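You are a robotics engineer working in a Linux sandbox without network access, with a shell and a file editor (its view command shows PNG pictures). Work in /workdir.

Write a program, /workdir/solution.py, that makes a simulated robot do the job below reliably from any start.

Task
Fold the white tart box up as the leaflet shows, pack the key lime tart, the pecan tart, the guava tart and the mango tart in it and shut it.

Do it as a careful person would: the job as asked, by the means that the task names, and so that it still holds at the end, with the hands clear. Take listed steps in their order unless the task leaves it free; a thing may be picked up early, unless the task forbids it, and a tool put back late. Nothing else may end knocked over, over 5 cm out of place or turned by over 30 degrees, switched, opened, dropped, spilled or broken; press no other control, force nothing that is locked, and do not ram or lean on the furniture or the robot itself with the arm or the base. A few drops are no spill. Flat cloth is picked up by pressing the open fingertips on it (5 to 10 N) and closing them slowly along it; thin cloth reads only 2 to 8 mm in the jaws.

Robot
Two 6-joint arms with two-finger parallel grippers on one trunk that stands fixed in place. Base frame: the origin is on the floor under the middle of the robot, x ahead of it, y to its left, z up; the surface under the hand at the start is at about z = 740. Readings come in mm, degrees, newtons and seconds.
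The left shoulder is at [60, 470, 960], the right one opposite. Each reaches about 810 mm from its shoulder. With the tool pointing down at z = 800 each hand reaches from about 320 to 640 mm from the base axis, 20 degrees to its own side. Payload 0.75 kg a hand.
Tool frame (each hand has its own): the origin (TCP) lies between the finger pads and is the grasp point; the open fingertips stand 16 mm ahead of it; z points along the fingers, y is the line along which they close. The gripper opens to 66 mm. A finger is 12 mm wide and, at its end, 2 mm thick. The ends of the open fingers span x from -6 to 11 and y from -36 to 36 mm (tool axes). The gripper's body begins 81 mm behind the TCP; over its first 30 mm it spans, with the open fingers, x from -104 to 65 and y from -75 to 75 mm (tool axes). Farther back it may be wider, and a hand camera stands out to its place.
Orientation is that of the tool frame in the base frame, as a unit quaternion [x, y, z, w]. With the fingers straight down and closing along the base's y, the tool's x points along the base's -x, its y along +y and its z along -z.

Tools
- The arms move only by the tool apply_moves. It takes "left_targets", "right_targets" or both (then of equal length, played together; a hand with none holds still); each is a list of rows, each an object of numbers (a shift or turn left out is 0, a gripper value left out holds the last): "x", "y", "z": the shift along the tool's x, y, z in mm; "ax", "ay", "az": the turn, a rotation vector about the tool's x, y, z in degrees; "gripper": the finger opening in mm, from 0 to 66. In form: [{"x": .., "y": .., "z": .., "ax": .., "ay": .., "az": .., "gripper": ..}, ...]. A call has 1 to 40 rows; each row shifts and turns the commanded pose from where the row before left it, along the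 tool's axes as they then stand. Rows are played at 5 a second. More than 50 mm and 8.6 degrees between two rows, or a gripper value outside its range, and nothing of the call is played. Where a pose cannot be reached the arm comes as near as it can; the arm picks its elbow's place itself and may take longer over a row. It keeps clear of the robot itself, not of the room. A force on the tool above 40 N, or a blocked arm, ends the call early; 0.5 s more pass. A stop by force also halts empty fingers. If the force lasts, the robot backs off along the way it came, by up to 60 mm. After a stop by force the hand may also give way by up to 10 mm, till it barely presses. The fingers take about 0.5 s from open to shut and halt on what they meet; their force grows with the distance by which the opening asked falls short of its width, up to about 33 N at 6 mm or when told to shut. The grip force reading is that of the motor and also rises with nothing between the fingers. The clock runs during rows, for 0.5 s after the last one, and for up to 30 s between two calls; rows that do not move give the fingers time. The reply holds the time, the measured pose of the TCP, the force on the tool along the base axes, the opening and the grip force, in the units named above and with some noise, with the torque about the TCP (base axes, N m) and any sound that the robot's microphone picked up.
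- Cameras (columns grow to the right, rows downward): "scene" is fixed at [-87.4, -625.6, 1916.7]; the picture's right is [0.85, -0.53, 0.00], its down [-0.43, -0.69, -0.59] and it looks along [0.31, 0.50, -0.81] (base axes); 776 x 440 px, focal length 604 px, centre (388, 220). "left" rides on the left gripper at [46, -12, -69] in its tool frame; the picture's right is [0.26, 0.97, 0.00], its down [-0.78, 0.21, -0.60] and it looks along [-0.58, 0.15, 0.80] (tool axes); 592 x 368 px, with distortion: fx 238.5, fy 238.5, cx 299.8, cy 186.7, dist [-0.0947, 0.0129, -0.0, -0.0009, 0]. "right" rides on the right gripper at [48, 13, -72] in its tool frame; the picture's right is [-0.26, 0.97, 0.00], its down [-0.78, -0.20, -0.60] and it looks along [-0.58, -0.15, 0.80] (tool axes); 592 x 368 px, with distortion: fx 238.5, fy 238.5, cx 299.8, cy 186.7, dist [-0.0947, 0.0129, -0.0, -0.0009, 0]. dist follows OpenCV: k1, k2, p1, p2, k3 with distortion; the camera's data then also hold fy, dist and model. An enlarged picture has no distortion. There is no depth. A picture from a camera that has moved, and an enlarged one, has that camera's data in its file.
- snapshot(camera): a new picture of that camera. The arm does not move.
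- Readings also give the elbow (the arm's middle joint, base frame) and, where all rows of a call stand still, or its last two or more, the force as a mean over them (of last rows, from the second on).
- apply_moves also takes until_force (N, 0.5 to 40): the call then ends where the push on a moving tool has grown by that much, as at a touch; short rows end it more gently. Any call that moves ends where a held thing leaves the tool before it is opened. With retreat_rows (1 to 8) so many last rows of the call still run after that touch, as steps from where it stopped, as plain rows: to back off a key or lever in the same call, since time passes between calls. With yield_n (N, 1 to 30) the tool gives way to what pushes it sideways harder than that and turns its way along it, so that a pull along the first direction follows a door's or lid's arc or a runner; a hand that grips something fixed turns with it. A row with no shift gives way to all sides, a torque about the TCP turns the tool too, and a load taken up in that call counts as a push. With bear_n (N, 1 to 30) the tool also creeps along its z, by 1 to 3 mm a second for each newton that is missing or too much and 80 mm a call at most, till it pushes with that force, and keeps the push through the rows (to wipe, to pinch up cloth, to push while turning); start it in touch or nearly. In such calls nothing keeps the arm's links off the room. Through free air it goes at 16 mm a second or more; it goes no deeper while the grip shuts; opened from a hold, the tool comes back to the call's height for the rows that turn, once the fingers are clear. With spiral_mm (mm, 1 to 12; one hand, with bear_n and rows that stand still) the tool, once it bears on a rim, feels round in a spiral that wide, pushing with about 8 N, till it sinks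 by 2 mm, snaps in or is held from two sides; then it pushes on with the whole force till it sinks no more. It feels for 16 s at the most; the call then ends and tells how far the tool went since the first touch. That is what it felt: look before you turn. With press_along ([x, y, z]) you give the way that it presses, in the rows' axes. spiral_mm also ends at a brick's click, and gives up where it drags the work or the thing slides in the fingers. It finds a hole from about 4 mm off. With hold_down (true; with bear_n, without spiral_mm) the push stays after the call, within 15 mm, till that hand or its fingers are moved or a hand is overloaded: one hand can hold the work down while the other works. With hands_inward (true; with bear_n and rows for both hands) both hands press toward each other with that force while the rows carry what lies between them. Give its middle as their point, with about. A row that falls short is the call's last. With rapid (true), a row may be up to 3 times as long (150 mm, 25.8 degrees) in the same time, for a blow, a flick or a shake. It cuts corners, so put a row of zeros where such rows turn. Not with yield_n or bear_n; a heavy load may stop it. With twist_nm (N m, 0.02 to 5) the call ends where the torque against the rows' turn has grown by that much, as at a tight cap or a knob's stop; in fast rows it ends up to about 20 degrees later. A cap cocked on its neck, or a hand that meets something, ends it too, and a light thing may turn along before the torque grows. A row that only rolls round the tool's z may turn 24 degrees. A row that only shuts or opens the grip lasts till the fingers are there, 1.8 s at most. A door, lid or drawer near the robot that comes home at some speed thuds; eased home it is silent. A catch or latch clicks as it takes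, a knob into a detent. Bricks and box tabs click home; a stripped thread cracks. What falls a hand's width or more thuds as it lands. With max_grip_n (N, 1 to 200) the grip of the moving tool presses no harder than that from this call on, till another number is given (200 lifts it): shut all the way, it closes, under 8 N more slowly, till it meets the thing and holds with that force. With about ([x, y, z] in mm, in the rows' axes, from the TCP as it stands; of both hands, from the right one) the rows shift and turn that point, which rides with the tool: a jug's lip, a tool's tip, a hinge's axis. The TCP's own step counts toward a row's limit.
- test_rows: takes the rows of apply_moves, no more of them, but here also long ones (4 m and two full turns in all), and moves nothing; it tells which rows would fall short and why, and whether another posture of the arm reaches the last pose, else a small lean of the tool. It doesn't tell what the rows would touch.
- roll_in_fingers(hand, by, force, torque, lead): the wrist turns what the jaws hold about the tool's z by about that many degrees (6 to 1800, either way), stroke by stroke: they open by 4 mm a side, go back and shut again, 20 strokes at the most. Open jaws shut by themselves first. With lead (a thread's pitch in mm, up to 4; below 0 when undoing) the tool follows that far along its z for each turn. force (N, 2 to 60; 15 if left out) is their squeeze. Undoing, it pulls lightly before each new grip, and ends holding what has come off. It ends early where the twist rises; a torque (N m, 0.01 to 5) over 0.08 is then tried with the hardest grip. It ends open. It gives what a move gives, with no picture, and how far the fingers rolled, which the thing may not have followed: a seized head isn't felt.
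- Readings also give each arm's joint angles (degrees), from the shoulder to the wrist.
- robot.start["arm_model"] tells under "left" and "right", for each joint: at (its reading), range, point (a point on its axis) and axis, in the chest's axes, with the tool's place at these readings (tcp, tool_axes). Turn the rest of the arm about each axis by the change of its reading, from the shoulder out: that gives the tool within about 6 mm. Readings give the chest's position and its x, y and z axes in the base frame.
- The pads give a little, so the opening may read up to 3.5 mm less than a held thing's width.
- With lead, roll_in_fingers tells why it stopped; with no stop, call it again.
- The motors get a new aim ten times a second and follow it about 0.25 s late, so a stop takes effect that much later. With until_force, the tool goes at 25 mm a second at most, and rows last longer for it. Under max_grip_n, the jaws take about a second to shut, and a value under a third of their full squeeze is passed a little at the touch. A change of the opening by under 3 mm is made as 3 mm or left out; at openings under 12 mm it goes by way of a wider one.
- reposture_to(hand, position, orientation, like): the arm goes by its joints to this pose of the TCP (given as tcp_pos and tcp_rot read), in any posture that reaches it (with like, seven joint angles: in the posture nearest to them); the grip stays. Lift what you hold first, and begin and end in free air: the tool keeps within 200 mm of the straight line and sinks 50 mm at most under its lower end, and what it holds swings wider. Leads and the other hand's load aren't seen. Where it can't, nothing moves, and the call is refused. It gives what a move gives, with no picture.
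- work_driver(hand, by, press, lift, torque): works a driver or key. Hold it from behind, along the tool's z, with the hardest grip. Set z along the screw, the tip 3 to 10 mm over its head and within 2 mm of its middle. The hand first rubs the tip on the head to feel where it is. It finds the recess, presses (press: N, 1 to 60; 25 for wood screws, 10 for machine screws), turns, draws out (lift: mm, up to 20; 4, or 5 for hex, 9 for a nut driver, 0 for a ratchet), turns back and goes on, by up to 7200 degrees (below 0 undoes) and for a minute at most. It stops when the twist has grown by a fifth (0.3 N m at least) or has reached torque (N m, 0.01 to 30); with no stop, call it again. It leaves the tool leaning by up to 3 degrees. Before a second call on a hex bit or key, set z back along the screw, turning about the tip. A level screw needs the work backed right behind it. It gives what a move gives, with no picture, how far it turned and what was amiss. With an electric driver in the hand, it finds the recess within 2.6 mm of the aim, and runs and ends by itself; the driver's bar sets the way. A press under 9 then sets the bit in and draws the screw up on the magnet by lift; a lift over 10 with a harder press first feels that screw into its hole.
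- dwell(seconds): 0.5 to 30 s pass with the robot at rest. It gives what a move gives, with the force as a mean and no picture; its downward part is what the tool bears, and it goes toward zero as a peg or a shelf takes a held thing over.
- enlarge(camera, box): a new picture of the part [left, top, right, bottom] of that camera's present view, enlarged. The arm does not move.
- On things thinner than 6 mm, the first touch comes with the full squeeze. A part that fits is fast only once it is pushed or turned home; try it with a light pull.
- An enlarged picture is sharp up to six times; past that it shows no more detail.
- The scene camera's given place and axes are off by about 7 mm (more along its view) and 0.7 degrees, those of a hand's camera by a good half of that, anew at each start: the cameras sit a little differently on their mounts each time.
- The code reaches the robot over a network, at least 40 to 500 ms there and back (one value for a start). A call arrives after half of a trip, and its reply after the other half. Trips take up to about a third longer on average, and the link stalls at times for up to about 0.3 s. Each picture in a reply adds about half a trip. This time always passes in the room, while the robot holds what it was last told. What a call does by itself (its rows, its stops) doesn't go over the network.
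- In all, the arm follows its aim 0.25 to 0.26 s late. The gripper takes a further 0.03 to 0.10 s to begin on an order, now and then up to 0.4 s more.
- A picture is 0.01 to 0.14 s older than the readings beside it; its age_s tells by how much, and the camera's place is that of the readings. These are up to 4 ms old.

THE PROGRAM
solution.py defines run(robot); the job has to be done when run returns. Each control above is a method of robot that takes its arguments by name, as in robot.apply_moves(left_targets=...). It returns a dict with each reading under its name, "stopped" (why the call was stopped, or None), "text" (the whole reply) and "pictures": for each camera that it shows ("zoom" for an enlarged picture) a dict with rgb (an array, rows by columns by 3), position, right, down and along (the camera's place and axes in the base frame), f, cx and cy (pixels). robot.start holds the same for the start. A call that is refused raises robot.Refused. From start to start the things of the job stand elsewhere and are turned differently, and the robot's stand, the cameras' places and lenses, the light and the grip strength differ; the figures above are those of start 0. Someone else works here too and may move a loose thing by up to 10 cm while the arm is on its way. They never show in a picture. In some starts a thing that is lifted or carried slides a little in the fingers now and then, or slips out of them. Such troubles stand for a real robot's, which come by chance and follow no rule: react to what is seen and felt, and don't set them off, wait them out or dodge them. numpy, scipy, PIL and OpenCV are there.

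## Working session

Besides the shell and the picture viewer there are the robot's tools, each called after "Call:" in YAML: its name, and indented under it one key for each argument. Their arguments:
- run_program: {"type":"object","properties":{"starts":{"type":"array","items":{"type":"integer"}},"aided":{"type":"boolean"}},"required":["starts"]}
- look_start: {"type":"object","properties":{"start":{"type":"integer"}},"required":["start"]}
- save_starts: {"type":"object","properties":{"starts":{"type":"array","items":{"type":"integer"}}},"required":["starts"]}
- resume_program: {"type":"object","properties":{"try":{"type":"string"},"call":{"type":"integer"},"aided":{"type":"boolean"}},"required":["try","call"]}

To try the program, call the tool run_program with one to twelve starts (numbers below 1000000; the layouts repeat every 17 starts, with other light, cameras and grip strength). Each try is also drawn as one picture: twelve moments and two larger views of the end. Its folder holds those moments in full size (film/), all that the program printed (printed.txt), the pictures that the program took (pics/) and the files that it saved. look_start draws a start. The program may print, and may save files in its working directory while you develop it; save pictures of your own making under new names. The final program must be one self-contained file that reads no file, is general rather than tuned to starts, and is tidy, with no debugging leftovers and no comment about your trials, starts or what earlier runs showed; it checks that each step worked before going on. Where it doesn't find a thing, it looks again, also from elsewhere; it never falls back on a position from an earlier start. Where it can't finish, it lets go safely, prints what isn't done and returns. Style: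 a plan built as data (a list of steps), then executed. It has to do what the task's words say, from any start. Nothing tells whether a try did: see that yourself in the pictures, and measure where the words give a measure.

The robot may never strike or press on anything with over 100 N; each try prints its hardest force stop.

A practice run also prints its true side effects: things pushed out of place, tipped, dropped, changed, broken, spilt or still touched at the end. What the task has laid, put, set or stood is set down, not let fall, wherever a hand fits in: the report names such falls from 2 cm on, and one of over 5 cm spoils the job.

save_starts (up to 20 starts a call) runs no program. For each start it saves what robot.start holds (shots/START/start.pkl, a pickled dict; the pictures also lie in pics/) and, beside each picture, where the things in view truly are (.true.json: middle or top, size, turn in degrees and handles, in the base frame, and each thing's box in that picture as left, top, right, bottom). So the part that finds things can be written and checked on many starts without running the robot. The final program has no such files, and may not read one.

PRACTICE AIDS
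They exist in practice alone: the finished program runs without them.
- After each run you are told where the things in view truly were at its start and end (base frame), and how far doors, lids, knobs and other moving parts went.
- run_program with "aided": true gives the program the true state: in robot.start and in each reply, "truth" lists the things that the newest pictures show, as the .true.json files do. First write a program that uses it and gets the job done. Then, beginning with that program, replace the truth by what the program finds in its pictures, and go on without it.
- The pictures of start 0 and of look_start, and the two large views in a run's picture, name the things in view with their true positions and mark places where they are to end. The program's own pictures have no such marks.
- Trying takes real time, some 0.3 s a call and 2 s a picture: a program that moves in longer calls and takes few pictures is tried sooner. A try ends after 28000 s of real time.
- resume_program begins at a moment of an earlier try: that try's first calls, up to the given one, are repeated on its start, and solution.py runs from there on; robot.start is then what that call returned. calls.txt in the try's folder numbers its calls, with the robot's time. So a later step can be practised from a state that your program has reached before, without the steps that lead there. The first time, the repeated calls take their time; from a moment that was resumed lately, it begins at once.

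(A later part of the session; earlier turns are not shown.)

```bash
cd /workdir; cat src/c_scripts.py
```

```text
# ---------------------------------------------------------------- scripts, in the box's axes (z from the table)

Travel = namedtuple('Travel', 'side aim')  # through free air, round everything
Look = namedtuple('Look', 'side')  # is the box still where it was?
Move = namedtuple('Move', 'aims options')
Grip = namedtuple('Grip', 'side width rows squeeze', defaults=(4, None))
Wait = namedtuple('Wait', 'seconds')

MIDDLE = (3, 0, 0)  # of the shut fingertips, in the tool's axes


def move(side, aims, **options):
    return Move({side: aims}, options)


def both(left, right, **options):
    return Move({'left': left, 'right': right}, options)


def touch(point, R, where=MIDDLE, grip=None, push=(0, 0, 0)):
    """The aim that puts a place on the fingertips at a point."""
    return Aim(np.array(point, float) - R @ where, R, grip, np.array(push, float))


def carried(aim, R, origin):
    return Aim(R @ aim.tip + origin, R @ aim.R, aim.grip, R @ aim.push)


def aims_of(script):
    """Each (side, aim) of a script, with the opening that the fingers then have."""
    widths, out = dict.fromkeys(SIDES, 66), []
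    for part in script:
        if isinstance(part, Grip):
            widths[part.side] = part.width
        for side, aims in ({part.side: [part.aim]} if isinstance(part, Travel) else getattr(part, 'aims', {})).items():
            for aim in aims:
                widths[side] = widths[side] if aim.grip is None else aim.grip
                out.append((side, aim._replace(grip=widths[side])))
    return out


def hold(side, point, R, force, width=0, above=65, where=None):
    """Fingertips that keep the card from sliding: the script that sets them down and the one that lifts them."""
    if where is None:
        where = min([(-3, 0, 0), (9, 0, 0)], key=lambda corner: (R @ corner)[2]) if width else MIDDLE

    def at(height, push=0):
        return touch(point + height * Z, R, where, width, -push * Z)
    down = [Travel(side, at(above)), Look(side), move(side, [at(11)], free=True), move(side, [at(0), at(0, force)], step=5)]
    return down, [move(side, [at(0), at(above)], free=True)]


def one_finger(out, sideways, finger, along):
    """Aims for one open fingertip at a flat edge: so far out, so high, and rolled, yawed and leaning like a scoop."""
    corners = np.array([(-3, 33 * finger, 0), (9, 33 * finger, 0.)])

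    def aim(far, high, roll, yaw, scoop, push=(0, 0)):
        R = rot(np.cross(sideways, out), yaw) @ rot(np.cross(Z, out), scoop) @ rot(np.cross(Z, sideways), roll) @ frame(-Z, finger * out)
        c = corners @ R.T
        tip = out * (far - (c @ out).min()) + sideways * (along - (c @ sideways).mean()) + Z * (high - c[:, 2].min())
        return Aim(tip, R, 66, out * push[0] + Z * push[1])
    return aim


def get_under(side, finger, edge):
    """Presses a fingertip against a flat edge and rocks it, so that the edge climbs on to it."""
    return [Travel(side, finger(edge + 10, 70, -2, 10, 5)), Look(side),
            move(side, [finger(edge + 10, 10, -2, 10, 5)], free=True),
            move(side, [finger(edge + 8, 0, -2, 10, 5), finger(edge + 8, 0, -2, 10, 5, (0, -3))]
                 + [finger(edge, 0, -2, 10, 5, (-force, -3)) for force in (0, 4, 8, 11)], step=3),
            move(side, [finger(edge, 0, 25, 10, 5, (-11, -3))]
                 + [finger(edge - 0.5, 0, 25, yaw, scoop, (-11, -3)) for yaw, scoop in ((2, 8), (-3, 12), (-6, 16))], spin=3)]


def raise_side(box, s):
    """The right hand holds the base; the left gets under a side and bends it well past upright, for it springs back."""
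    ahead = 1 if abs(wrap(box['yaw'])) < 90 else -1
    far = s * ahead > 0
    finger = one_finger(s * X, s * Y, s * ahead, 45 if far else -45)
    down, up = hold('right', np.array([-20 * s, -30 * ahead, CARD]), leaning(0, 35 * ahead, -ahead * X), 20, 66, 75)

    def arc(angle, force=4):
        along, across, steep = np.array(cs(angle)), np.array(cs(angle - 90)), np.array(cs(74))
        overlap = np.interp(angle, (10, 40, 74), (6, 7, 13))
        x, z = (91.4, 1.5) + 1.5 * across + 52.8 * along - overlap * (steep if angle < 74 else along)
        roll = 25 if far else np.interp(angle, (40, 110), (25, -15))
        return finger(x, max(z, 0), roll, -6, 16, -force * (across if angle > 74 else np.array(cs(-16))))
    return down + get_under('left', finger, 144.2) + [
        move('left', [arc(10, 8), arc(15, 7), arc(20, 6), arc(30, 5)], step=3),
        move('left', [arc(angle) for angle in range(40, 141, 10)] + [arc(150, 6), arc(160, 12)], step=6), Wait(5),
        move('left', [arc(angle, 1) for angle in (140, 130, 120, 110)]
             + [finger(x, z, 25 if far else -5, -6, 16) for x, z in ((100, 42), (112, 50), (115, 80))], step=8)] + up


def fold_ear(box, s, end):
    """The left hand pinches an ear and twists it well past square."""
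    c, n = cs(np.clip(box['side', s], 80, 90))
    up, inward, hinge = np.array([s * c, 0, n]), np.array([-s * n, 0, c]), np.array([s * 91.4, 76.4 if end > 0 else -80, 1.5])
    lean = 12 if (s, end) == (1, -1) else 0
    first = box['ear', s, end] + 10

    def aim(angle, height=33, grip=None):
        along = end * Y * cs(angle)[0] + inward * cs(angle)[1]
        R = frame(along * cs(lean)[1] - up * cs(lean)[0], np.cross(s * along, up))
        return Aim(hinge + up * height + along * (43 - 3 * s), R, grip)
    down, lift = hold('right', np.array([60 if (s, end) == (-1, -1) else -35, -175, CARD]), leaning(0, 35, Y), 10, above=40)
    return down + [Travel('left', aim(first, 85, 56)), Look('left'), move('left', [aim(first)], free=True),
                   Grip('left', 0, squeeze=15), move('left', [aim(a) for a in np.linspace(first, 153, 28)], spin=7), Wait(4),
                   move('left', [aim(a) for a in np.linspace(153, 90, 11)], spin=7), Grip('left', 20, 3),
                   move('left', [aim(90, 85)], free=True)] + lift


def upright(y, z, lean, width, finger=0, push=(0, 0)):
    """An aim in the box's middle plane, closing along it; finger 1 is the one nearer the lid."""
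    return touch((0, y, z), leaning(0, lean, Y), (3, finger * width / 2, 0), width, (0, *push))


def pin_base():
    return hold('left', np.array([0, 25, CARD + 1]), leaning(0, -28, Y), 22, above=80)


def raise_front(box):
    """The right hand gets under the end of the front and stands it up."""
    finger, (down, up) = one_finger(-Y, X, -1, 0), pin_base()

    def arc(angle):
        c, n = cs(angle)
        return finger(83.2 + 80 * c + 2 * n, 80 * n, 0, 0, 42)
    return down + get_under('right', finger, 192.7) + [
        move('right', [finger(191, 0, 25, -6, 28, (-4, -2)), finger(188, 0, 20, -6, 40, (-2, -1))], spin=3),
        move('right', [finger(178, 1, 10, 0, 42), finger(168, 8, 0, 0, 42)], step=4),
        move('right', [arc(angle) for angle in range(15, 96, 10)], step=8), Wait(2),
        move('right', [arc(angle) for angle in (85, 70, 55, 45)] + [finger(200, 60, 0, 0, 42), finger(200, 80, 0, 0, 42)], step=12)] + up


LATCH_PULL = 70


def roll_front(box):
    """One finger rolls the inner wall over the other, which backs the front wall; then both squeeze them together."""
    down, up = pin_base()

    def arc(angle):
        c, n = cs(angle)
        return upright(-83.2 - 88 * c - 2 * n, 88 * n, 42, 66, 1)

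    def over(angle):
        c, n = cs(angle)
        y, z = -83.2 + 6.9 * min(angle / 110, 1) + 36 * n - 2 * c, 54.5 + 36 * c + 2 * n
        lean = np.interp(angle, (0, 45, 90, 120, 150), (42, 35, 30, 20, 12))
        width = min(66, (y - np.interp(angle, (45, 90), (-105, -86))) / cs(lean)[0])
        return upright(y, z, lean, width, 1, (4 * max(c, 0.5), -3 * n))
    if box['rim'] + box['inner'] < 50:
        start = [upright(-178, 78, 42, 66, 1), upright(-165, 62, 42, 66, 1)]
        rise, first = [arc(angle) for angle in (50, 60, 70, 80)] + [over(0)], 15
    else:
        start = [over(75)._replace(tip=over(75).tip + shift) for shift in ((0, -70, 45), (0, -50, 0))]
        rise, first = [over(75)], 90
    tuck = [upright(y - pull * LATCH_PULL, z, lean, width, 1, (0, -3)) for y, z, lean, width, pull in
            ((-53, 21, 10, 33, 0), (-56, 17, 6, 30, 1 / 3), (-57, 15, 0, 30, 2 / 3), (-57, 15, -10, 35, 1))]

    def pinch(z, lean, width, force=0):
        return upright(-80 - LATCH_PULL, z, lean, width, 0, (0, -force))
    return down + [Travel('right', start[0]), move('right', start[1:], free=True), move('right', rise, step=8),
                   move('right', [over(angle) for angle in [*range(first, 91, 15), 100, 110, 120, 130, 140]], step=5, spin=3),
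                   move('left', [up[0].aims['left'][0], touch((0, 30, 25), leaning(0, -28, Y)), touch((0, 70, 115), leaning(0, -28, Y))]),
                   move('right', tuck, step=8, spin=3, squeeze=200),
                   move('right', [pinch(18, -10, 0, 3)] * 6 + [pinch(18, 0, 0, 3)], spin=3),
                   move('right', [pinch(18, 0, 0, 3)] * 3 + [pinch(12, 0, 0, 12), pinch(3, 0, 0, 12), pinch(3, 0, 0, 12)], step=3, squeeze=10),
                   move('right', [pinch(5, 0, 0)] + [pinch(5, 0, 30)] * 3 + [pinch(85, 0, 30)], free=True)]


def click_tabs(box):
    """A light pinch slides down the double wall and takes the tabs into their slots."""
    return [Travel('right', upright(-79.5, 85, 0, 36)), Look('right'), move('right', [upright(-79.5, 34, 0, 36)], free=True),
            Grip('right', 0, 6, 10),
            move('right', [upright(-79.5, z, 0, 0, 0, (0, -force)) for z, force in ((34, 8), (34, 8), (24, 12), (14, 12))], step=3),
            move('right', [upright(-79.5, 14, 0, 0)] * 2 + [upright(-79.5, 14, 0, 30)] * 3 + [upright(-79.5, 85, 0, 30)], free=True)]


def press_rim(y, forces):
    """Both fingertips press on the top of the front wall."""
    def at(z, force=0):
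        return touch((0, y, z), leaning(0, 0, -X), grip=66, push=-force * Z)
    return [Travel('right', at(105)), Look('right'), move('right', [at(80)], free=True), move('right', [at(57)], step=4),
            move('right', [at(57, force) for force in forces for _ in range(2)]), Wait(2),
            move('right', [at(57), at(90)], step=8, free=True)]


def raise_back(box):
    """The right hand tips the box by its front wall; the left gets under the lid and pushes it up past upright."""
    pivot, pinch = np.array([0, -84.7, 0]), upright(-80, 32, 0, 0)

    def tipped(tilt, force):
        Q = rot(X, tilt)
        return Aim(pivot + Q @ (pinch.tip - pivot), Q @ pinch.R, None, -force * Z)

    def arc(angle, radius, lean, tilt=0):
        c, n = cs(angle)
        point = np.array([0, 79.8 + radius * c + 4 * n, 1.5 + radius * n - 4 * c])
        return touch(pivot + rot(X, tilt) @ (point - pivot), leaning(0, -lean, Y), grip=0)
    shares, ready = np.linspace(0, 1, 16)[1:], arc(-9, 290, 80, 30)
    return [Travel('left', ready), Travel('right', upright(-80, 85, 0, 40)), Look('right'),
            move('right', [upright(-80, 32, 0, 40)], free=True), Grip('right', 0, 5, 200),
            move('right', [tipped(0, 8), tipped(0, 3)] + [tipped(tilt, 3) for tilt in (10, 20, 30)], spin=3),
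            move('left', [arc(-9, 265, 80, 30), arc(-7, 182, 80, 30)], free=True),
            both([arc(40 * k - 5, 182 + 6 * k, 80 - 5 * k, 30 * (1 - k)) for k in shares],
                 [tipped(30 * (1 - k), 3 + 7 * k) for k in shares], step=40, spin=8),
            move('left', [arc(*v) for v in ((50, 189, 70), (65, 190, 65), (80, 191, 60), (90, 192, 55), (103, 192, 50))], step=10), Wait(4),
            move('left', [arc(*v) for v in ((80, 191, 60), (65, 195, 65), (50, 200, 70), (40, 210, 70), (36, 280, 70))], step=15),
            move('right', [pinch]), Grip('right', 40), move('right', [upright(-80, 85, 0, 40)], free=True)]


def chain(angles, lengths, out=0):
    """Along back wall, lid and flap at these crease angles: the point that lies out from the last, and that one's slope."""
    point, slope = np.array([79.8, 1.5]), 0
    for angle, length in zip(angles, lengths):
        slope += angle
        point = point + length * np.array(cs(slope))
    return np.r_[0, point + out * np.array(cs(slope - 90))], slope


def lid_axes(box, ahead=0):
    """The middle of the lid's hinge, the way along the lid and the way its inside faces."""
    hinge, slope = chain((box['back'] + ahead, box['lid']), (53.1, 0))
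    return hinge, np.r_[0, cs(slope)], np.r_[0, cs(slope + 90)]


def hold_floor(y):
    return hold('right', np.array([0, y, CARD]), leaning(0, 20, -X), 20, 66, 80)


def twist_wing(box, s):
    """The left hand pinches a wing from the lid's end and twists it in."""
    (hinge, along, inside), (down, up), first = lid_axes(box), hold_floor(25), box['wing', s]

    def aim(angle, far=114, grip=None):
        out = s * X * cs(angle)[0] + inside * cs(angle)[1]
        return touch(hinge + 86.8 * s * X + far * along + 30 * out, frame(-along, np.cross(out, along)), grip=grip)
    return down + [Travel('left', aim(first, 185, 60)), Look('left'), move('left', [aim(first)], free=True), Grip('left', 0, 4, 200),
                   move('left', [aim(a) for a in np.linspace(first, 108, 19)], spin=7), Wait(2),
                   move('left', [aim(a) for a in np.linspace(108, 70, 8)], spin=7), Grip('left', 24, 3),
                   move('left', [aim(70, 215)], free=True)] + up


def crease_wing(box, s):
    """One finger lifts the lid against its spring; the other, outside the wing, squeezes the wing almost flat on it."""
    down, up = hold_floor(25)

    def aim(width, angle, inset=27, far=113, back=0, push=0, lifted=21):
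        (hinge, along, inside), (c, n) = lid_axes(box, lifted), cs(angle)
        across, inward = s * X * c + inside * n, inside * c - s * X * n
        R = frame(inward * cs(20)[1] - along * cs(20)[0], np.cross(s * inward, along))
        point = hinge + (86.8 - inset) * s * X - 1.5 * inside + far * along + across * width / 2 - back * inward
        return touch(point, R, (9 if s > 0 else -3, 0, 0), width, -push * s * X)
    squeeze = [aim(58, 39, push=1), aim(49, 48, push=2), aim(42, 59, push=3), aim(35, 70, push=3), aim(27, 78, 31, push=3)]
    return down + [Travel('left', aim(66, 27, far=215, back=70, lifted=10)), Look('left'),
                   move('left', [aim(66, 27, back=70, lifted=10)], free=True),
                   move('left', [aim(66, 27, lifted=10), aim(66, 33)], step=10, squeeze=200), move('left', squeeze, spin=3, step=4),
                   Grip('left', 13, 25), Grip('left', 60),
                   move('left', [aim(66, 60, 20, lifted=12), aim(66, 60, 20, 215, lifted=12)], spin=7, free=True)] + up


def bend_flap(box):
    """The left hand pinches the flap and bends it only just past square: what springs back later holds the lid shut."""
    back, first, (down, up) = box['back'], box['flap'], hold_floor(0)

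    def aim(wall, angle, far=27, grip=None):
        point, slope = chain((wall, box['lid'], angle), (53.1, 153.1, far))
        return touch(point, frame(np.r_[0, cs(slope + 180)], np.r_[0, cs(slope - 90)]), grip=grip)
    bend = [aim(back + (30 - back) * k, first + (98 - first) * k) for k in np.linspace(0, 1, 16)]
    ease = [aim(30 + (back - 30) * k, 98 - 43 * k) for k in np.linspace(0, 1, 8)]
    return down + [Travel('left', aim(back, first, 90, 66)), Look('left'), move('left', bend[:1], free=True), Grip('left', 0, 4, 200),
                   move('left', bend, spin=7), Wait(2), move('left', ease, spin=7), Grip('left', 50),
                   move('left', [aim(back, 55, 90)], free=True)] + up


def backstop(y, z, force=0):
    return touch((0, y, z), leaning(0, -45, Y), grip=0, push=-force * Y)


def on_flap(ajar, angle, width, lean, far=26, out=2, force=4):
    """The outer finger on the flap; the other then lies over the lid."""
    point = chain((89, 91 - ajar, angle), (53.1, 153.1, far), out)[0]
    return touch(point, leaning(0, lean, Y), (3, -width / 2, 0), width, force * Y)


def on_lid(ajar, width, lean, out=2):
    return touch(chain((89, 91 - ajar), (53.1, 128), out)[0], leaning(0, lean, Y), (3, width / 2, 0), width)


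def swing_lid(box):
    """The back of a right finger holds the front wall while the left hand swings the lid over; then the right takes the flap."""
    down = hold('right', np.array([0, -68, 54]), leaning(0, 55, Y), 15, above=42, where=(3, -2, 0))[0]
    back, lid, rim = box['back'], box['lid'], down[-1].aims['right'][0]

    def behind(wall, angle, far, lean):
        return touch(chain((wall, angle), (53.1, far), 4)[0], leaning(0, -lean, Y), grip=0)
    swing = [behind(back, lid + 3, 85, 75)] + [behind(max(back, wall), max(lid, angle), far, lean) for wall, angle, far, lean in (
        (60, 12, 87, 70), (75, 14, 88, 65), (90, 18, 90, 55), (90, 30, 92, 50), (90, 42, 94, 45), (90, 54, 95, 42), (90, 65, 96, 40))]
    return down + [
        Travel('left', behind(back - 12, lid, 240, 75)), move('left', [behind(back - 12, lid, 85, 75)], free=True),
        move('left', swing, step=10), Wait(3),
        move('right', [rim, Aim(np.array([0, -78, 63]), rim.R), Aim(np.array([0, -140, 75]), rim.R),
                       Aim(np.array([0, -140, 135]), leaning(0, 35, Y), 50), on_flap(25, 57, 50, 25, out=22, force=0)], free=True),
        move('right', [on_flap(25, 57, 50, 25, force=0), on_flap(23, 66, 45, 25, force=0)], step=4),
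        move('left', [Aim(swing[-1].tip + 25 * Z, swing[-1].R), backstop(115, 100), backstop(100, 42)], free=True)]


def shut_lid(box):
    """The left hand backs the box; the right bends the flap in and guides it down behind the front wall."""
    ajar = 180 - box['back'] - box['lid']
    guide = [(23, 80, 41, 27), (23, 92, 38, 29), (23, 103, 35, 31), (21, 110, 35, 32), (17, 110, 35, 34), (13, 107, 35, 35),
             (10, 104, 35, 25, 19), (7, 100, 35, 15, 12)]
    if ajar > 30:
        start = swing_lid(box)
    else:
        ajar, flap = max(ajar, 10), box['flap']
        start = [Travel('left', backstop(125, 90)), Travel('right', on_flap(ajar + 5, flap, 45, 30, out=30, force=0)), Look('right'),
                 move('left', [backstop(100, 42)], free=True), move('right', [on_flap(ajar, flap, 40, 30, out=8, force=0)], free=True)]
        guide = [(ajar, 105, 35, 33)] + [pose for pose in guide[3:] if pose[0] <= ajar]
    return start + [
        move('left', [backstop(85, 42)], step=5), both([backstop(85, 42, 3)], [on_flap(*pose) for pose in guide], step=4),
        both([backstop(85, 42)], [on_lid(6, 50, 5), on_lid(5, 66, 0)], step=5), move('right', [on_lid(0, 66, 0)], step=4), Wait(4),
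        both([backstop(130, 50)], [on_lid(0, 66, 0, 40)], step=8, free=True),
        both([backstop(300, 110)], [Aim(np.array([0, -150, 170]), leaning(0, 0, Y))], free=True)]


def grasp_side(box, s, closing):
    """The left hand's pinch on a standing side, near the card's centre of weight: (above it, on it)."""
    angle = np.clip(box['side', s] + 2, 80, 90)
    up = np.array([s * cs(angle)[0], 0, cs(angle)[1]])
    R = frame(-up, closing * X)
    return [Aim(np.array([s * 91.4, 30, 1.5]) + up * height, R, grip) for height, grip in ((90, 50), (32, None))]


def push_box(far):
    """Both fingertips push the shut box along, low on its front wall."""
    def at(y, z):
        return touch((0, y, z), leaning(0, 30, -X), grip=66)
    return [Travel('right', at(-108, 75)), Look('right'), move('right', [at(-102, 20)], free=True),
            move('right', [at(far - 88, 20), at(far - 105, 22)], step=8), move('right', [at(far - 125, 80)], free=True)]
```

```bash
cd /workdir; cat src/d_work.py
```

```text
# ---------------------------------------------------------------- where a script fits

TOP = solid(np.eye(3), (0, 0, 0), ((170, -500, TABLE - 30), (800, 800, TABLE)))
TRUNK = solid(np.eye(3), (0, 0, 0), ((-130, -130, 600), (130, 130, 833)))
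POSE = ('x', 'y', 'yaw')
AMPLE, ENOUGH = 22., 9.


def posed(values, state=None):
    return {**(state or {}), **dict(zip(POSE, values))}


def pose_of(state):
    return np.array([state[name] for name in POSE], float)


class Room:
    """The room that the arms and the card have during a script, depending on where the box lies."""

    def __init__(self, job, script, nearest=295):
        self.job, self.aims, self.nearest = job, aims_of(script), nearest
        self.hands = np.concatenate([hand_solid(side, aim.tip, aim.R, aim.grip).points() for side, aim in self.aims])
        self.card = BOX.edge(posed((0, 0, 0), job.box)) - TABLE * Z

    def margins(self, pose):
        R, origin = placed(posed(pose))
        near, reach, turning = dict.fromkeys(SIDES, UNWOUND), dict.fromkeys(SIDES, AMPLE), AMPLE
        for side, aim in self.aims:
            arm, aim = self.job.arms[side], carried(aim, R, origin)
            reach[side] = min(reach[side], arm.spare_reach(aim))
            if arm.spare_reach(aim) > -5:
                near[side] = arm.solve(aim, near[side])
                turning = min(turning, 2 * spare_turn(near[side]) - 6)
        hands, card = self.hands @ R.T + origin, self.card @ R.T + origin
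        others = leaflet_solids(self.job.leaflet) + tin_solids(self.job.tin)
        return np.array([*reach.values(), turning, pose[0] - self.nearest, PLATE.distance(hands) - 6, TRUNK.distance(card)]
                        + [s.distance(points) + slack for s in others for points, slack in ((hands, 0), (card, 5))])

    def least(self, pose):
        return self.margins(pose).min()

    def best(self, usual, turning=True, ample=AMPLE):
        """The pose near a usual one that has ample room, or else the most; found by ever finer steps."""
        @functools.lru_cache(maxsize=None)
        def cost(change):
            return (np.maximum(ample - self.margins(usual + np.array(change) / (1, 1, 3)), 0) ** 3).sum() + 0.04 * np.dot(change, change)
        ways, change = np.array(list(itertools.product((0, -1, 1), (0, -1, 1), (0, -1, 1) if turning else (0,)))), (0, 0, 0)
        for step in (32, 16, 8, 4, 2):
            last = None
            while change != last and cost(change) > 0:
                last, change = change, min(map(tuple, change + ways * step), key=cost)
        return usual + np.array(change) / (1, 1, 3)


# ---------------------------------------------------------------- working at the table

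def gaze(arm, eye, target, azimuth):
    """The aim that puts a hand's camera at a place and has a target in the open part of its picture."""
    R = frame(target - eye, np.r_[cs(azimuth), 0]) @ rot(Y, 16)
    return Aim(eye - R @ (arm.mount[0] - TIP * Z), R, 66)


def rest(side):
    return Aim(np.array([330, 380 if side == 'left' else -380, 1040.]), leaning(0, 0, Y))


# Where each camera looks from, and at what, from the middle of the box.
ON_BASE = {'right': ((0, -190, 230), (0, -20, 10)), 'left': ((0, 110, 270), (0, 40, 0))}
ON_LID = {'right': ((0, -160, 250), (0, 60, 60)), 'left': ((0, 140, 400), (0, 130, 100))}
WALLS = ('front', 'back', 'lid', ('side', 1), ('side', -1))


class Job(Rig):
    """What is known of the things on the table, and the means to move among them and to move them."""

    def __init__(self, robot):
        super().__init__(robot)
        self.box = self.leaflet = self.tin = self.tin_home = self.held = self.troubled = None
        self.sightings, self.poses_tried = [], {side: [] for side in SIDES}
        self.wary, self.lost = True, False

    def obstacles(self, side):
        known = ((self.box, BOX.solids), (self.leaflet, leaflet_solids), (self.tin, tin_solids))
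        return [TOP, PLATE] + self.other(side).solids() + [s for state, solids in known if state for s in solids(state)]

    def travel(self, side, aim):
        """Goes to an aim by the joints, as directly as the things round it allow."""
        arm, things = self.arms[side], self.obstacles(side)
        ends, width = (arm.q, arm.joints(aim)), arm.width if aim.grip is None else aim.grip
        rooms = [(arm.tip(q)[0], gap(arm.solids(q, width), things)) for q in ends]
        if gap(arm.solids(ends[1], width), self.other(side).solids()) < 5:
            raise Unreachable('the other arm is in the way')

        def lifted(q, level):
            tip, R = arm.tip(q)
            higher = Aim(np.r_[tip[:2], max(tip[2], level)], R)
            return arm.solve(higher, q) if arm.spare_reach(higher) > 0 else q

        def through(corners):
            path = []
            for a, b in zip(corners, corners[1:]):
                count = int(np.ceil(max(np.abs(b - a).max() / 6.5, np.linalg.norm(arm.tip(b)[0] - arm.tip(a)[0]) / 36) - 1e-6))
                path += [a + (b - a) * k / count for k in range(1, count + 1)]
            return path or [corners[-1]]

        def lack(path):
            return max(max(min(25, *(room + 0.3 * np.linalg.norm(arm.tip(q)[0] - tip) for tip, room in rooms))
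                           - gap(arm.solids(q, width), things), 3 - spare_turn(q)) for q in path)
        aside = arm.joints(rest(side))
        detours = [[]] + [[np.r_[aside[:5], q[5]] for q in ends]]
        tried = []
        for detour, level in itertools.product(detours, (0, 850, 910, 980, 1060)):
            path = through([ends[0], lifted(ends[0], level), *detour, lifted(ends[1], level), ends[1]])
            tried.append((lack(path), path))
            if tried[-1][0] < 4:
                break
        worst, path = min(tried, key=lambda option: option[0])
        if worst > 15:
            raise Unreachable(f'no free way for the {side} hand')
        self.go({side: [Aim(*arm.tip(q), aim.grip) for q in path]}, 45, 8, free=True, squeeze=200)
        if np.linalg.norm(arm.tip(arm.q_read)[0] - aim.tip) > 15:
            arm.take_up()
            self.settle(side, aim)

    def retire(self, side):
        if np.linalg.norm(self.arms[side].tip()[0] - rest(side).tip) > 10:
            self.travel(side, rest(side))

    def vantage(self, side, eye, target):
        """Takes a camera to a place, or as near to it as the arm goes with ease."""
        arm, things = self.arms[side], self.obstacles(side)
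        for share in (0, 0.12, 0.25, 0.45, 0.7):
            place = eye + (rest(side).tip + 60 * Z - eye) * share
            poses = arm.easy_poses([gaze(arm, place, target, azimuth) for azimuth in range(0, 360, 30)])
            for q in sorted(poses, key=lambda q: np.abs(q - arm.q).max() + 0.3 * abs(q[5])):
                if gap(arm.solids(q, 66), things) > 28:
                    return self.travel(side, Aim(*arm.tip(q), 66))
        self.retire(side)

    def view_from(self, side, eye, target):
        self.vantage(side, np.array(eye, float), np.array(target, float))
        return self.view(side)

    def fit_box(self, views, spread, creases):
        """Fits the box near its last known state; if the given creases aren't plainly as thought, tries all their angles."""
        def fitted(state):
            doubts = {name: 3 for name in BOX.names[1:] if state[name] or name in creases}
            return refine(BOX, views, state, {'x': 5, 'y': 5, 'yaw': 2, **doubts})
        state = self.box
        if spread > 50:
            state = search(BOX, views, state, (spread, spread), 10, range(-36, 37, 4))
        fit = fitted(search(BOX, views, state, (min(spread, 50),) * 2, 4, range(-8, 9, 2)))
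        if 'lid' in creases or not all(shown(fit, crease, 0.6) for crease in creases):
            state = fit.state
            for crease in creases:
                state = search_crease(views, state, crease)
            fit = max(fit, fitted(state), key=lambda option: option.count * option.share)
        return fit

    def look(self, creases=(), also=()):
        """Measures the box with both cameras, from other places too if need be. Says whether the creases were made out.

        An ear, wing or flap stands out plainly unless it is folded in, so one that shows nowhere is where it is thought to be."""
        eyes, self.lost = ON_LID if self.box['back'] > 20 or self.box['flap'] else ON_BASE, True
        for swing, higher in ((0, 0), (35, 50), (-35, 100)):
            origin = placed(self.box)[1]
            for side, (eye, target) in eyes.items():
                self.vantage(side, origin + rot(Z, swing) @ eye + higher * Z, origin + target)
            views = [self.view(side, leaflet_solids(self.leaflet)) for side in eyes]
            fits = (self.fit_box(views, spread, [*creases, *also]) for spread in (44, 150))
            fit = next((fit for fit in fits if fit.share > 0.58 and fit.count > 60), None)
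            if fit:
                unseen = [crease for crease in (*creases, *also) if not shown(fit, crease, 0.5 if crease in WALLS else 0.33)]
                self.box, self.lost = {**fit.state, **{crease: self.box[crease] for crease in unseen}}, False
                if not set(unseen) & set(creases):
                    return True
        if self.lost:
            raise Trouble('the box cannot be made out')
        return not set(unseen) & set(creases) & set(WALLS)

    def glance(self, side):
        fit = refine(BOX, [self.view(side)], self.box, {'x': 6, 'y': 6, 'yaw': 2})
        looked_for = sum(len(m.found) for m in fit.matches)
        if looked_for > 25 and (fit.share < 0.35 or np.linalg.norm(spot(fit.state) - spot(self.box)) > 8):
            raise Moved('the box seems to have moved')

    def play(self, script):
        R, origin = placed(self.box)
        aims = [(side, carried(aim, R, origin)) for side, aim in aims_of(script)]
        for side, arm in self.arms.items():
            others = [hand_solid(s, aim.tip, aim.R, aim.grip) for s, aim in aims if s != side]
            if len(others) == len(aims) or others and gap(arm.solids(), others[::3]) < 45:
                self.retire(side)
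        for part in script:
            if isinstance(part, Travel):
                self.travel(part.side, carried(part.aim, R, origin))
            elif isinstance(part, Move):
                self.go({side: [carried(aim, R, origin) for aim in some] for side, some in part.aims.items()}, **part.options)
            elif isinstance(part, Grip):
                self.stay(part.side, part.rows, part.width, squeeze=part.squeeze)
                if self.arms[part.side].width < 0.6:
                    raise Trouble('the fingers shut on nothing')
            elif isinstance(part, Wait):
                self.call('dwell', seconds=part.seconds)
            elif self.wary:
                self.glance(part.side)

    def let_go(self):
        """Sets down a tart in hand, eases off, opens the fingers a little and draws both hands back along them."""
        way, self.held = self.held, None
        if way:
            with contextlib.suppress(Trouble):
                self.go({'right': way}, step=12)
        for side, arm in self.arms.items():
            tip, R = arm.tip()
            if gap(arm.solids()[:1], self.obstacles(side)) < 20:
                back = [Aim(tip - far * R[:, 2], R) for far in (20, 45, 70)]
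                with contextlib.suppress(Trouble):
                    self.go({side: [Aim(tip, R)] * 2})
                    self.stay(side, 3, min(arm.width + 16, 66), squeeze=200)
                    self.go({side: [Aim(tip, R)] + [aim for aim in back if arm.spare_reach(aim) > 0]}, step=12)

    def position(self, build, usual):
        """Has the box lie where a script fits, near its usual place if it must be moved."""
        for _ in range(7):
            room, standing = Room(self, build(self.box)), [s for s in (1, -1) if self.box['side', s] > 70]
            here = pose_of(self.box)
            if room.least(here) > ENOUGH:
                return
            goal = room.best(np.r_[usual[:2], usual[2] if standing else here[2]], bool(standing))
            if room.least(here) > room.least(goal) - 4:
                return
            if standing:
                self.carry(goal, standing)
            else:
                self.drag(goal[:2])
            self.look()
        raise Trouble('the box cannot be put where there is room')

    def drag(self, goal):
        """Slides the flat blank some way toward a place, under the left fingertips."""
        R, origin = placed(self.box)
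        shift = goal - spot(self.box)
        far, way = min(np.linalg.norm(shift), 110), np.r_[unit(shift), 0] @ R

        def script(point, closing):
            down, up = hold('left', point, leaning(0, 0, closing), 8, 66)
            pressed = down[-1].aims['left'][-1]
            end = pressed._replace(tip=pressed.tip + far * way)
            return down + [move('left', [end._replace(push=end.push + 4 * way)], step=8), move('left', [Aim(end.tip, end.R)]),
                           move('left', [Aim(end.tip + 60 * Z, end.R)], free=True)]
        options = [script(np.array([x, y, CARD]), closing) for x in (0, -45, 45) for y in (35, 170, -40) for closing in (Y, -Y, X, -X)]
        self.play(max(options, key=lambda option: Room(self, option, 0).margins(pose_of(self.box))[[0, 2, 4, 6]].min()))
        self.box = posed(spot(self.box) + 0.75 * far * unit(shift), self.box)

    def route(self, room, goal):
        """Poses that lead the box to a goal, each shifted to where there is room: (the least room, the poses)."""
        here = pose_of(self.box)
        count = int(max(np.linalg.norm(goal[:2] - here[:2]) / 50, abs(goal[2] - here[2]) / 10)) + 1
        poses, aside = [], np.zeros(3)
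        for k in range(1, count):
            direct = here + (goal - here) * k / count
            poses.append(room.best(direct + 0.7 * aside, False, 15))
            aside = poses[-1] - direct
        return min(map(room.least, [here, *poses, goal])), poses + [goal]

    def carry(self, goal, standing):
        """The left hand pinches a standing side and slides the box to a goal."""
        options, turned = [], wrap(goal[2] - self.box['yaw'])
        for s, closing, more in itertools.product(standing, (1, -1), (turned, turned - np.sign(turned) * 360)):
            above, on = grasp_side(self.box, s, closing)
            room = Room(self, [move('left', [above, on])], 220)
            start = self.arms['left'].easy_poses([carried(on, *placed(self.box))])
            if start and abs(more) < 230 and abs(start[0][5] + more) < 200:
                least, poses = self.route(room, np.r_[goal[:2], self.box['yaw'] + more])
                aims = [carried(on, *placed(posed(pose))) for pose in poses]
                if self.follows('left', start[0], aims):
                    options.append((min(least, 15) - 0.01 * abs(start[0][5]), above, on, aims))
        if not options:
            raise Unreachable('no hold to carry the box by')
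        _, above, on, aims = max(options, key=lambda option: option[0])
        self.play([Travel('left', above), Look('left'), move('left', [on], free=True), Grip('left', 0, 4, 200)])
        self.go({'left': aims}, step=12, spin=3, carrying=True)
        self.settle('left', aims[-1], carrying=True)
        self.box = posed(goal, self.box)
        self.stay('left', 3, 36)
        self.go({'left': [carried(above._replace(grip=None), *placed(self.box))]}, free=True)

    def follows(self, side, q, aims):
        try:
            for aim in aims:
                q = self.arms[side].joints(aim, q)
        except Unreachable:
            return False
        return True


def shown(fit, crease, least):
    count, share = support(fit, BOX.beyond(crease))
    return count >= 6 and share > least
```

```bash
cd /workdir; cat src/e_plan.py; cat dev/mk.sh
```

```text
# ---------------------------------------------------------------- finding things and calibrating

MIDDLE_OF_TABLE = {'x': 400., 'y': 200., 'yaw': 0.}


def first_sight(job, thing, around, spread, turns, target):
    """Looks for a thing in the scene picture, then through the hand cameras."""
    for camera, eye in (('scene', None), ('left', (330, 250, 1160)), ('right', (330, -100, 1140)), ('left', (330, 60, 1140))):
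        view = job.view(camera) if eye is None else job.view_from(camera, eye, target)
        state = search(thing, [view], around, spread, 12, turns)
        fit = refine(thing, [view], state, {'x': 10, 'y': 10, 'yaw': 4}, (3, 0.5) if eye is None else (8, 3), (12, 8, 5, 3, 2))
        if fit.share > 0.55 and fit.count > 50:
            return fit.state
    raise Trouble('not to be seen')


def find_leaflet(job):
    job.leaflet = first_sight(job, LEAFLET, {**MIDDLE_OF_TABLE, 'x': 620.}, (180, 360), range(-45, 46, 3), (650, 200, 860))


def find_blank(job):
    flat = dict.fromkeys(BOX.names[1:], 0.)
    job.box = first_sight(job, BOX, {**MIDDLE_OF_TABLE, **flat}, (190, 330), range(0, 360, 4), (400, 200, TABLE))


def varied_poses(job, side, count):
    """Poses that show a camera much of the blank's outline, as unlike each other and the earlier ones as they can be."""
    arm, things, (R, origin) = job.arms[side], job.obstacles(side), placed(job.box)
    outline = BOX.points[BOX.cut] @ R.T + origin
    outline = outline[outline[:, 0] > TABLE_EDGE[1]]

    def in_view(q):
        eye, axes = arm.camera(q)
        local = (outline - eye) @ axes
        inside = np.all(np.abs(local[:, :2]) < local[:, 2:] * (1.2, 0.72), axis=1)
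        return np.sum(inside & ~arm.solids(q, 66)[0].blocks(eye, outline - eye))
    aims = [gaze(arm, target + far * np.r_[np.multiply(cs(bearing), cs(tilt)[1]), cs(tilt)[0]], target, azimuth)
            for target in origin + np.outer((-40, 70, 170), R[:, 1])
            for far, tilt in ((190, 12), (200, 35), (260, 25), (250, 50), (380, 50))
            for bearing in range(0, 360, 45) for azimuth in range(0, 360, 45)]
    poses = np.array([q for q in arm.easy_poses(aims) if abs(q[3]) < 100 and abs(q[5]) < 150])
    near = np.array([np.linalg.norm(arm.camera(q)[0] - origin - 70 * R[:, 1]) for q in poses])
    taken, chosen = job.poses_tried[side], []
    while len(chosen) < count and len(poses):
        unlike = [np.linalg.norm((poses - q) * (2, 2, 2, 1, 1, 0.5), axis=1) for q in taken + chosen]
        k = np.argmax(np.min(unlike, 0) / near ** 1.5 if unlike else -np.linalg.norm(poses - UNWOUND, axis=1))
        if in_view(poses[k]) > 70 and gap(arm.solids(poses[k], 66), things) > (40 if job.sightings else 55):
            chosen.append(poses[k])
        poses, near = np.delete(poses, k, 0), np.delete(near, k)
    taken += chosen
    return sorted(chosen, key=lambda q: q[5])


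def calibrate_arms(job, count=5):
    """Each camera sees the flat blank from several poses; the arms' errors are then what makes all views agree."""
    state, views, matches = dict(job.box), [], {}

    def include(view):
        view.p, view.R = job.arms[view.side].camera(view.q)
        match = match_blank(view, state)
        if match:
            matches[view] = match

    def agree():
        return calibrate(job.arms, job.sightings + [(state, list(matches.values()))])
    for side, arm in job.arms.items():
        job.retire(job.other(side).side)
        for q in varied_poses(job, side, count):
            with contextlib.suppress(Unreachable):
                job.travel(side, Aim(*arm.tip(q), 66))
                views.append(job.view(side, leaflet_solids(job.leaflet)))
                include(views[-1])
                if views[-1] in matches:
                    agree()
                    job.box = dict(state)
    for view in views:
        include(view)
    while all(sum(view.side == side for view in matches) > count / 2 for side in SIDES):
        misses = agree()
        if misses.max() < 1.6:
            job.box = dict(state)
            job.sightings.append((state, list(matches.values())))
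            return
        del matches[list(matches)[misses[-len(matches):].argmax()]]
    job.sightings = []
    for arm in job.arms.values():
        arm.errors = np.zeros_like(arm.errors)
    find_blank(job)
    raise Trouble('the views of the blank disagree')


def measure_leaflet(job):
    R, origin = placed(job.leaflet)
    views = [job.view_from('left', (300, origin[1] + y, 1000), origin + R @ (40, y, 80)) for y in (-90, 90)]
    fit = refine(LEAFLET, views, search(LEAFLET, views, job.leaflet, (60, 60), 5, range(-8, 9, 2)), {'x': 8, 'y': 8, 'yaw': 3})
    if fit.share < 0.4:
        find_leaflet(job)
        raise Trouble('the leaflet is not where it seemed to be')
    job.leaflet = fit.state


def over_tin(job, *more):
    """Views from above: of the tin where it was last seen, then all over the right of the table."""
    job.retire('left')
    places = [(job.tin['x'], job.tin['y'], 230, 130)] if job.tin else []
    for x, y, high, spread in [*places, (420, -200, 340, 260), *more, (420, -40, 300, 240), (420, -380, 300, 240)]:
        yield job.view_from('right', (x - 30, y - 50, TABLE + high), (x, y, TABLE)), {'x': x, 'y': y}, (spread, spread)


def find_tin(job):
    for view, around, spread in itertools.chain(over_tin(job), over_tin(job)):
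        yaw = job.tin['yaw'] if job.tin else 0
        state = search(TIN, [view], {**around, 'yaw': yaw}, spread, 6, range(-45, 45, 3))
        fit = refine(TIN, [view], state, {'x': 6, 'y': 6, 'yaw': 3})
        if fit.share > 0.6 and fit.count > 35:
            job.tin = {**fit.state, 'yaw': yaw + wrap(fit.state['yaw'] - yaw, 90)}
            job.tin_home = job.tin_home or job.tin
            return
    raise Trouble('the tin is not to be seen')


# ---------------------------------------------------------------- the tin and the tarts

FLAVOURS = ('key lime', 'pecan', 'guava', 'mango')
PLACES = ((-34, 30), (34, 30), (-34, -30), (34, -30))
TIN_LINE = -105.  # the front of the blank and the hand that lifts it need the table up to here


def slide_tin(job, goal):
    """The right hand pinches the tin's rim, between two tarts, and slides it to a goal."""
    arm = job.arms['right']
    for _ in range(3):
        R, origin = placed(job.tin)
        out = min((X, Y, -X, -Y), key=lambda v: (R @ v + placed(goal)[0] @ v)[1])
        closing = max((out, -out), key=lambda v: (R @ v)[1])

        def at(state, height, push=0):
            return carried(touch(84 * out + height * Z, leaning(0, 0, closing), grip=26, push=-push * Z), *placed(state))
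        job.travel('right', at(job.tin, 75))
        fit = refine(TIN, [job.view('right')], job.tin, {'x': 6, 'y': 6, 'yaw': 3})
        if fit.share > 0.5 and np.linalg.norm(spot(fit.state) - spot(job.tin)) < 6:
            job.settle('right', at(fit.state, 28))
            job.go({'right': [at(fit.state, 4), at(fit.state, 4, 1.5)]}, step=6)
            job.stay('right', 6, 0, squeeze=25)
            way = [posed(pose) for pose in np.linspace(pose_of(fit.state), pose_of(goal), 8)]
            job.go({'right': [at(state, 4)._replace(grip=0) for state in way]}, step=10, spin=3, carrying=True)
            job.tin = dict(goal)
            job.stay('right', 3, 22)
            job.go({'right': [at(goal, 70)]}, free=True)
        find_tin(job)
        if np.linalg.norm(spot(job.tin) - spot(goal)) < 14 and abs(job.tin['yaw'] - goal['yaw']) < 10:
            return
    raise Trouble('the tin did not follow')


def clear_tin(job):
    find_tin(job)
    if tin_solids(job.tin)[0].points()[:, 1].max() > TIN_LINE + 10:
        slide_tin(job, {'x': job.tin['x'], 'y': TIN_LINE - 95, 'yaw': job.tin['yaw'] - wrap(job.tin['yaw'], 90)})


def return_tin(job):
    """Slides the tin back to where it stood, if it was moved, after pushing the shut box out of its way."""
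    home = job.tin_home
    if not home:
        return
    find_tin(job)
    if np.linalg.norm(spot(job.tin) - spot(home)) < 20 and abs(job.tin['yaw'] - home['yaw']) < 15:
        return
    for _ in range(3):
        ahead = placed(job.box)[0][:2, 1]
        far = next(far for far in itertools.count(0, 10) if gap(BOX.solids(posed(spot(job.box) + far * ahead, job.box)), tin_solids(home)) > 12)
        if not far:
            return slide_tin(job, home)
        if job.clicks < 2:
            break
        job.play(push_box(far + 5))
        job.box = posed(spot(job.box) + (far + 5) * ahead, job.box)
        job.look()
    raise Trouble('the box is in the way')


def on_floor(job, tart):
    """Where a tart lies, in the box's axes."""
    R, origin = placed(job.box)
    return ((placed(tart)[1] - origin) @ R)[:2]


def lies_at(job, tart, places):
    return any(np.linalg.norm(on_floor(job, tart) - place) < 16 for place in places)


def find_tart(job, name, filled):
    """The tart of a flavour, and those round it. All four go in, so if none seems to have that flavour, another will do."""
    found = []
    for view, around, spread in over_tin(job, (*spot(job.box), 250, 90)):
        tarts = find_tarts(view, around, spread)
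        found += [(tart, [other for other in tarts if other is not tart]) for tart in tarts if not lies_at(job, tart, filled)]
        for tart, others in found:
            if tart['flavour'] == name:
                return tart, others
    if not found:
        raise Trouble(f'the {name} tart is not to be seen')
    return found[0]


def tart_grip(point, height, grip=None):
    """In the box's axes: the hold on a tart whose foot is at a height over a point."""
    return touch(np.add(point, (0, 0, height + 17)), leaning(0, 14, -X), (2, 0, -10), grip)


def over_tart(tart, yaw, height, grip=None):
    return carried(tart_grip((0, 0, 4), height, grip), rot(Z, yaw), placed(tart)[1])


def roomiest_yaw(job, tart, others, width):
    """The turn of the hand that leaves its open fingers the most room between the other tarts and the box."""
    arm, things = job.arms['right'], BOX.solids(job.box) + leaflet_solids(job.leaflet)

    def merit(turned):
        aim = over_tart(tart, job.box['yaw'] + turned, 0)
        hand = hand_solid('right', aim.tip, aim.R, width)
        low = hand.points()[hand.points()[:, 2] < TABLE + 28, :2]
        rooms = [np.linalg.norm(low - spot(other), axis=1).min() - 25 for other in others]
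        reachable = len(arm.easy_poses([aim, over_tart(tart, job.box['yaw'] + turned, 70)])) == 2
        return min(10, gap([hand], things), *rooms) - 0.03 * abs(turned) - 50 * (not reachable)
    return job.box['yaw'] + max(range(-90, 91, 15), key=merit)


def still_there(job, tart, slack):
    for seen in find_tarts(job.view('right'), tart, (12, 12)):
        if np.linalg.norm(spot(seen) - spot(tart)) < slack:
            return seen
    raise Moved('the tart seems to have moved')


def pick_tart(job, name, filled):
    """Closes the fingers gently on a tart, after two closer looks on the way down. Returns it, and the hold by its height."""
    arm = job.arms['right']
    tart, others = find_tart(job, name, filled)
    width = 60 if np.abs(on_floor(job, tart)).max() < 90 else 66
    yaw = roomiest_yaw(job, tart, others, width)
    job.travel('right', over_tart(tart, yaw, 70, width))
    tart = still_there(job, tart, 10)
    job.settle('right', over_tart(tart, yaw, 26), 2.5)
    if job.wary:
        still_there(job, tart, 4)
    job.go({'right': [over_tart(tart, yaw, 0)]}, step=8)
    if arm.tip(arm.q_read)[0][2] - arm.tip()[0][2] > 5:
        raise Trouble('the fingers have met something')
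    job.stay('right', 10, 0, squeeze=3.5)
    if not 36 < arm.width < 52:
        raise Trouble(f'no hold on the {name} tart')
    return tart, functools.partial(over_tart, tart, yaw)


def lay_tart(place):
    """The way of a tart over the front wall and down to its place."""
    point = np.r_[place, CARD]
    before = np.array([place[0], -125, CARD])
    return [tart_grip(before, 30), tart_grip(before, 66), tart_grip(point, 66), tart_grip(point, 28), tart_grip(point, 0)]


def packing(box):
    return [move('right', [aim._replace(grip=58) for place in PLACES for aim in lay_tart(place)])]


def pack(job, k):
    job.position(packing, PACKING)
    tart, at = pick_tart(job, FLAVOURS[k], PLACES[:k])
    *before, above, low, down = [carried(aim, *placed(job.box)) for aim in lay_tart(PLACES[k])]
    way = [at(35), *before] if on_floor(job, tart)[1] < -110 else [at(66)]
    job.held = [at(35), at(0)]
    job.go({'right': way}, step=20, free=True, carrying=True)
    job.held = [*way[::-1], at(0)]
    if job.wary:
        job.glance('right')
    job.go({'right': [above]}, step=20, free=True, carrying=True)
    job.held = [low, down]
    job.settle('right', low, 2.5, carrying=True)
    job.go({'right': [down]}, step=8)
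    job.held = None
    job.stay('right', 4, 58)
    job.go({'right': [Aim(down.tip - 85 * down.R[:, 2], down.R)]}, step=15)


def packed(job, k):
    R, origin = placed(job.box)
    goal = origin + R @ np.r_[PLACES[k], 0]
    for eye in ((0, -45, 230), (-PLACES[k][0], -70, 260)):
        view = job.view_from('right', origin + R @ eye, goal)
        if any(lies_at(job, tart, [PLACES[k]]) for tart in find_tarts(view, posed(goal[:2]), (12, 12))):
            return True
    return False


# ---------------------------------------------------------------- the plan

Step = namedtuple('Step', 'name act check', defaults=(None,))

# Places of the box (x, y, yaw) where both arms work with ease.
FAR_SIDE, NEAR_SIDE, EARS, FRONT, PACKING = (342, 127, 0), (402, 95, -3), (372, 138, -3), (345, 125, -2), (348, 18, -8)


def fold(name, build, usual, wanted, also=lambda box: {}, loose=()):
    """A step that plays a script.

    wanted: for some creases, the least, the likely and the greatest angle afterwards.
    also: what else the script changes. loose: creases that are measured first, for they may have swung."""
    def act(job):
        job.position(build, usual)
        if loose:
            job.look(also=loose)
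        job.play(build(job.box))
        job.box.update({crease: likely for crease, (_, likely, _) in wanted.items()})
        job.box.update(also(job.box))

    def check(job):
        seen = job.look(wanted, [crease for crease in also(job.box) if crease[0] == 'ear'])
        return seen and all(least <= job.box[crease] <= most for crease, (least, _, most) in wanted.items())
    return Step(name, act, check)


def turn_round(job):
    if abs(wrap(job.box['yaw'])) > 90:
        job.carry(np.array(FAR_SIDE, float), [s for s in (1, -1) if job.box['side', s] > 70])


def right_way_round(job):
    if abs(wrap(job.box['yaw'])) > 90 or job.troubled:
        job.look()
    return abs(wrap(job.box['yaw'])) < 90


def side_step(s, usual):
    return fold('raise a side', lambda box: raise_side(box, s), usual, {('side', s): (87, 91, 104)},
                lambda box: {('ear', s, end): -35 for end in (1, -1)})


def ear_step(s, end):
    return fold('fold an ear in', lambda box: fold_ear(box, s, end), EARS, {('ear', s, end): (78, 88, 108)}, loose=[('ear', s, end)])


def rolled(box):
    return posed(spot(box) - LATCH_PULL * placed(box)[0][:2, 1], {'rim': 82, 'inner': 98})


def click_in(job):
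    if job.clicks < 2:
        job.position(click_tabs, PACKING)
        job.play(click_tabs(job.box))
        job.look()


def shut(job):
    job.position(shut_lid, PACKING)
    job.play(shut_lid(job.box))


def is_shut(job):
    return job.look(['lid']) and job.box['back'] + job.box['lid'] > 174


SURVEY = [Step('find the leaflet', find_leaflet),
          Step('find the blank', find_blank),
          Step('calibrate the arms', calibrate_arms),
          Step('measure the leaflet', measure_leaflet),
          Step('move the tin out of the way', clear_tin)]


def plan(far):
    """far: the side of the blank that lies away from the robot. If that is its left, the blank has to be turned round."""
    square = (80, 90, 100)
    return [
        Step('put the blank within reach', lambda job: job.position(lambda box: raise_side(box, far), FAR_SIDE)),
        Step('calibrate the arms there', calibrate_arms),
        side_step(far, FAR_SIDE),
        Step('turn the lid to the left', turn_round, right_way_round),
        side_step(-far, NEAR_SIDE if far > 0 else FAR_SIDE),
        *[ear_step(s, end) for s in (-1, 1) for end in (1, -1)],
        fold('raise the front wall', raise_front, FRONT, {'front': (35, 50, 80)}),
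        fold('roll the inner wall over', roll_front, FRONT, {'front': square}, rolled),
        Step('click the tabs in', click_in, lambda job: job.clicks >= 2),
        fold('press the front wall home', lambda box: press_rim(-78, (8, 14, 18)), PACKING, {'front': square}, lambda box: {'rim': 90, 'inner': 90}),
        fold('raise the back wall', raise_back, PACKING, {'back': (30, 41, 70), 'lid': (-5, 8, 30)}),
        *[fold('fold a wing in', functools.partial(twist_wing, s=s), PACKING, {('wing', s): (42, 60, 110)}) for s in (1, -1)],
        *[fold('crease a wing', functools.partial(crease_wing, s=s), PACKING, {('wing', s): (86, 94, 125)}) for s in (1, -1)],
        fold('fold the flap in', bend_flap, PACKING, {'flap': (42, 54, 80)}),
        *[Step(f'pack the {name} tart', functools.partial(pack, k=k), functools.partial(packed, k=k)) for k, name in enumerate(FLAVOURS)],
        Step('shut the lid', shut, is_shut)]


TIDYING = [Step('put the tin back', return_tin),
           Step('take the hands away', lambda job: [job.retire(side) for side in SIDES])]


def attempt(job, step):
    """Does a step once and says whether it worked."""
    job.troubled = None
    if job.lost:
        job.look()
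    try:
        step.act(job)
    except Trouble as trouble:
        print(f'{step.name}: {trouble}')
        job.troubled = trouble
        if isinstance(trouble, Slipped):
            job.held = None
        job.let_go()
        if isinstance(trouble, Moved):
            before, job.wary = spot(job.box), False
            job.look()
            job.wary = np.linalg.norm(spot(job.box) - before) > 6
            return False
    return step.check(job) if step.check else not job.troubled


def achieve(job, step):
    job.wary = True
    for _ in range(5):
        try:
            if attempt(job, step):
                return True
        except Trouble as trouble:
            print(f'{step.name}: {trouble}')
            job.let_go()
    return False


def execute(job, steps):
    """Does steps in their order until one fails; returns the names of those that are not done."""
    return [step.name for step in itertools.dropwhile(functools.partial(achieve, job), steps)]


def run(robot):
    job = Job(robot)
    left = execute(job, SURVEY)
    if left:
        left.append('fold, pack and shut the box')
    else:
        left = execute(job, plan(1 if abs(wrap(job.box['yaw'])) < 90 else -1))
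    left += [step.name for step in TIDYING if not achieve(job, step)]
    print('Not done: ' + '; '.join(left) if left else 'The box is folded, packed and shut.')
#!/bin/bash
# usage: mk.sh "python lines appended"   (no argument: the clean solution)
cd /workdir
if [ $# -eq 0 ]; then cat src/*.py > solution.py; else (cat src/*.py dev/wrap.py; echo "$1") > solution.py; fi
python3 -m py_compile solution.py && python3 -c "import runpy; runpy.run_path('solution.py')" && echo built
```

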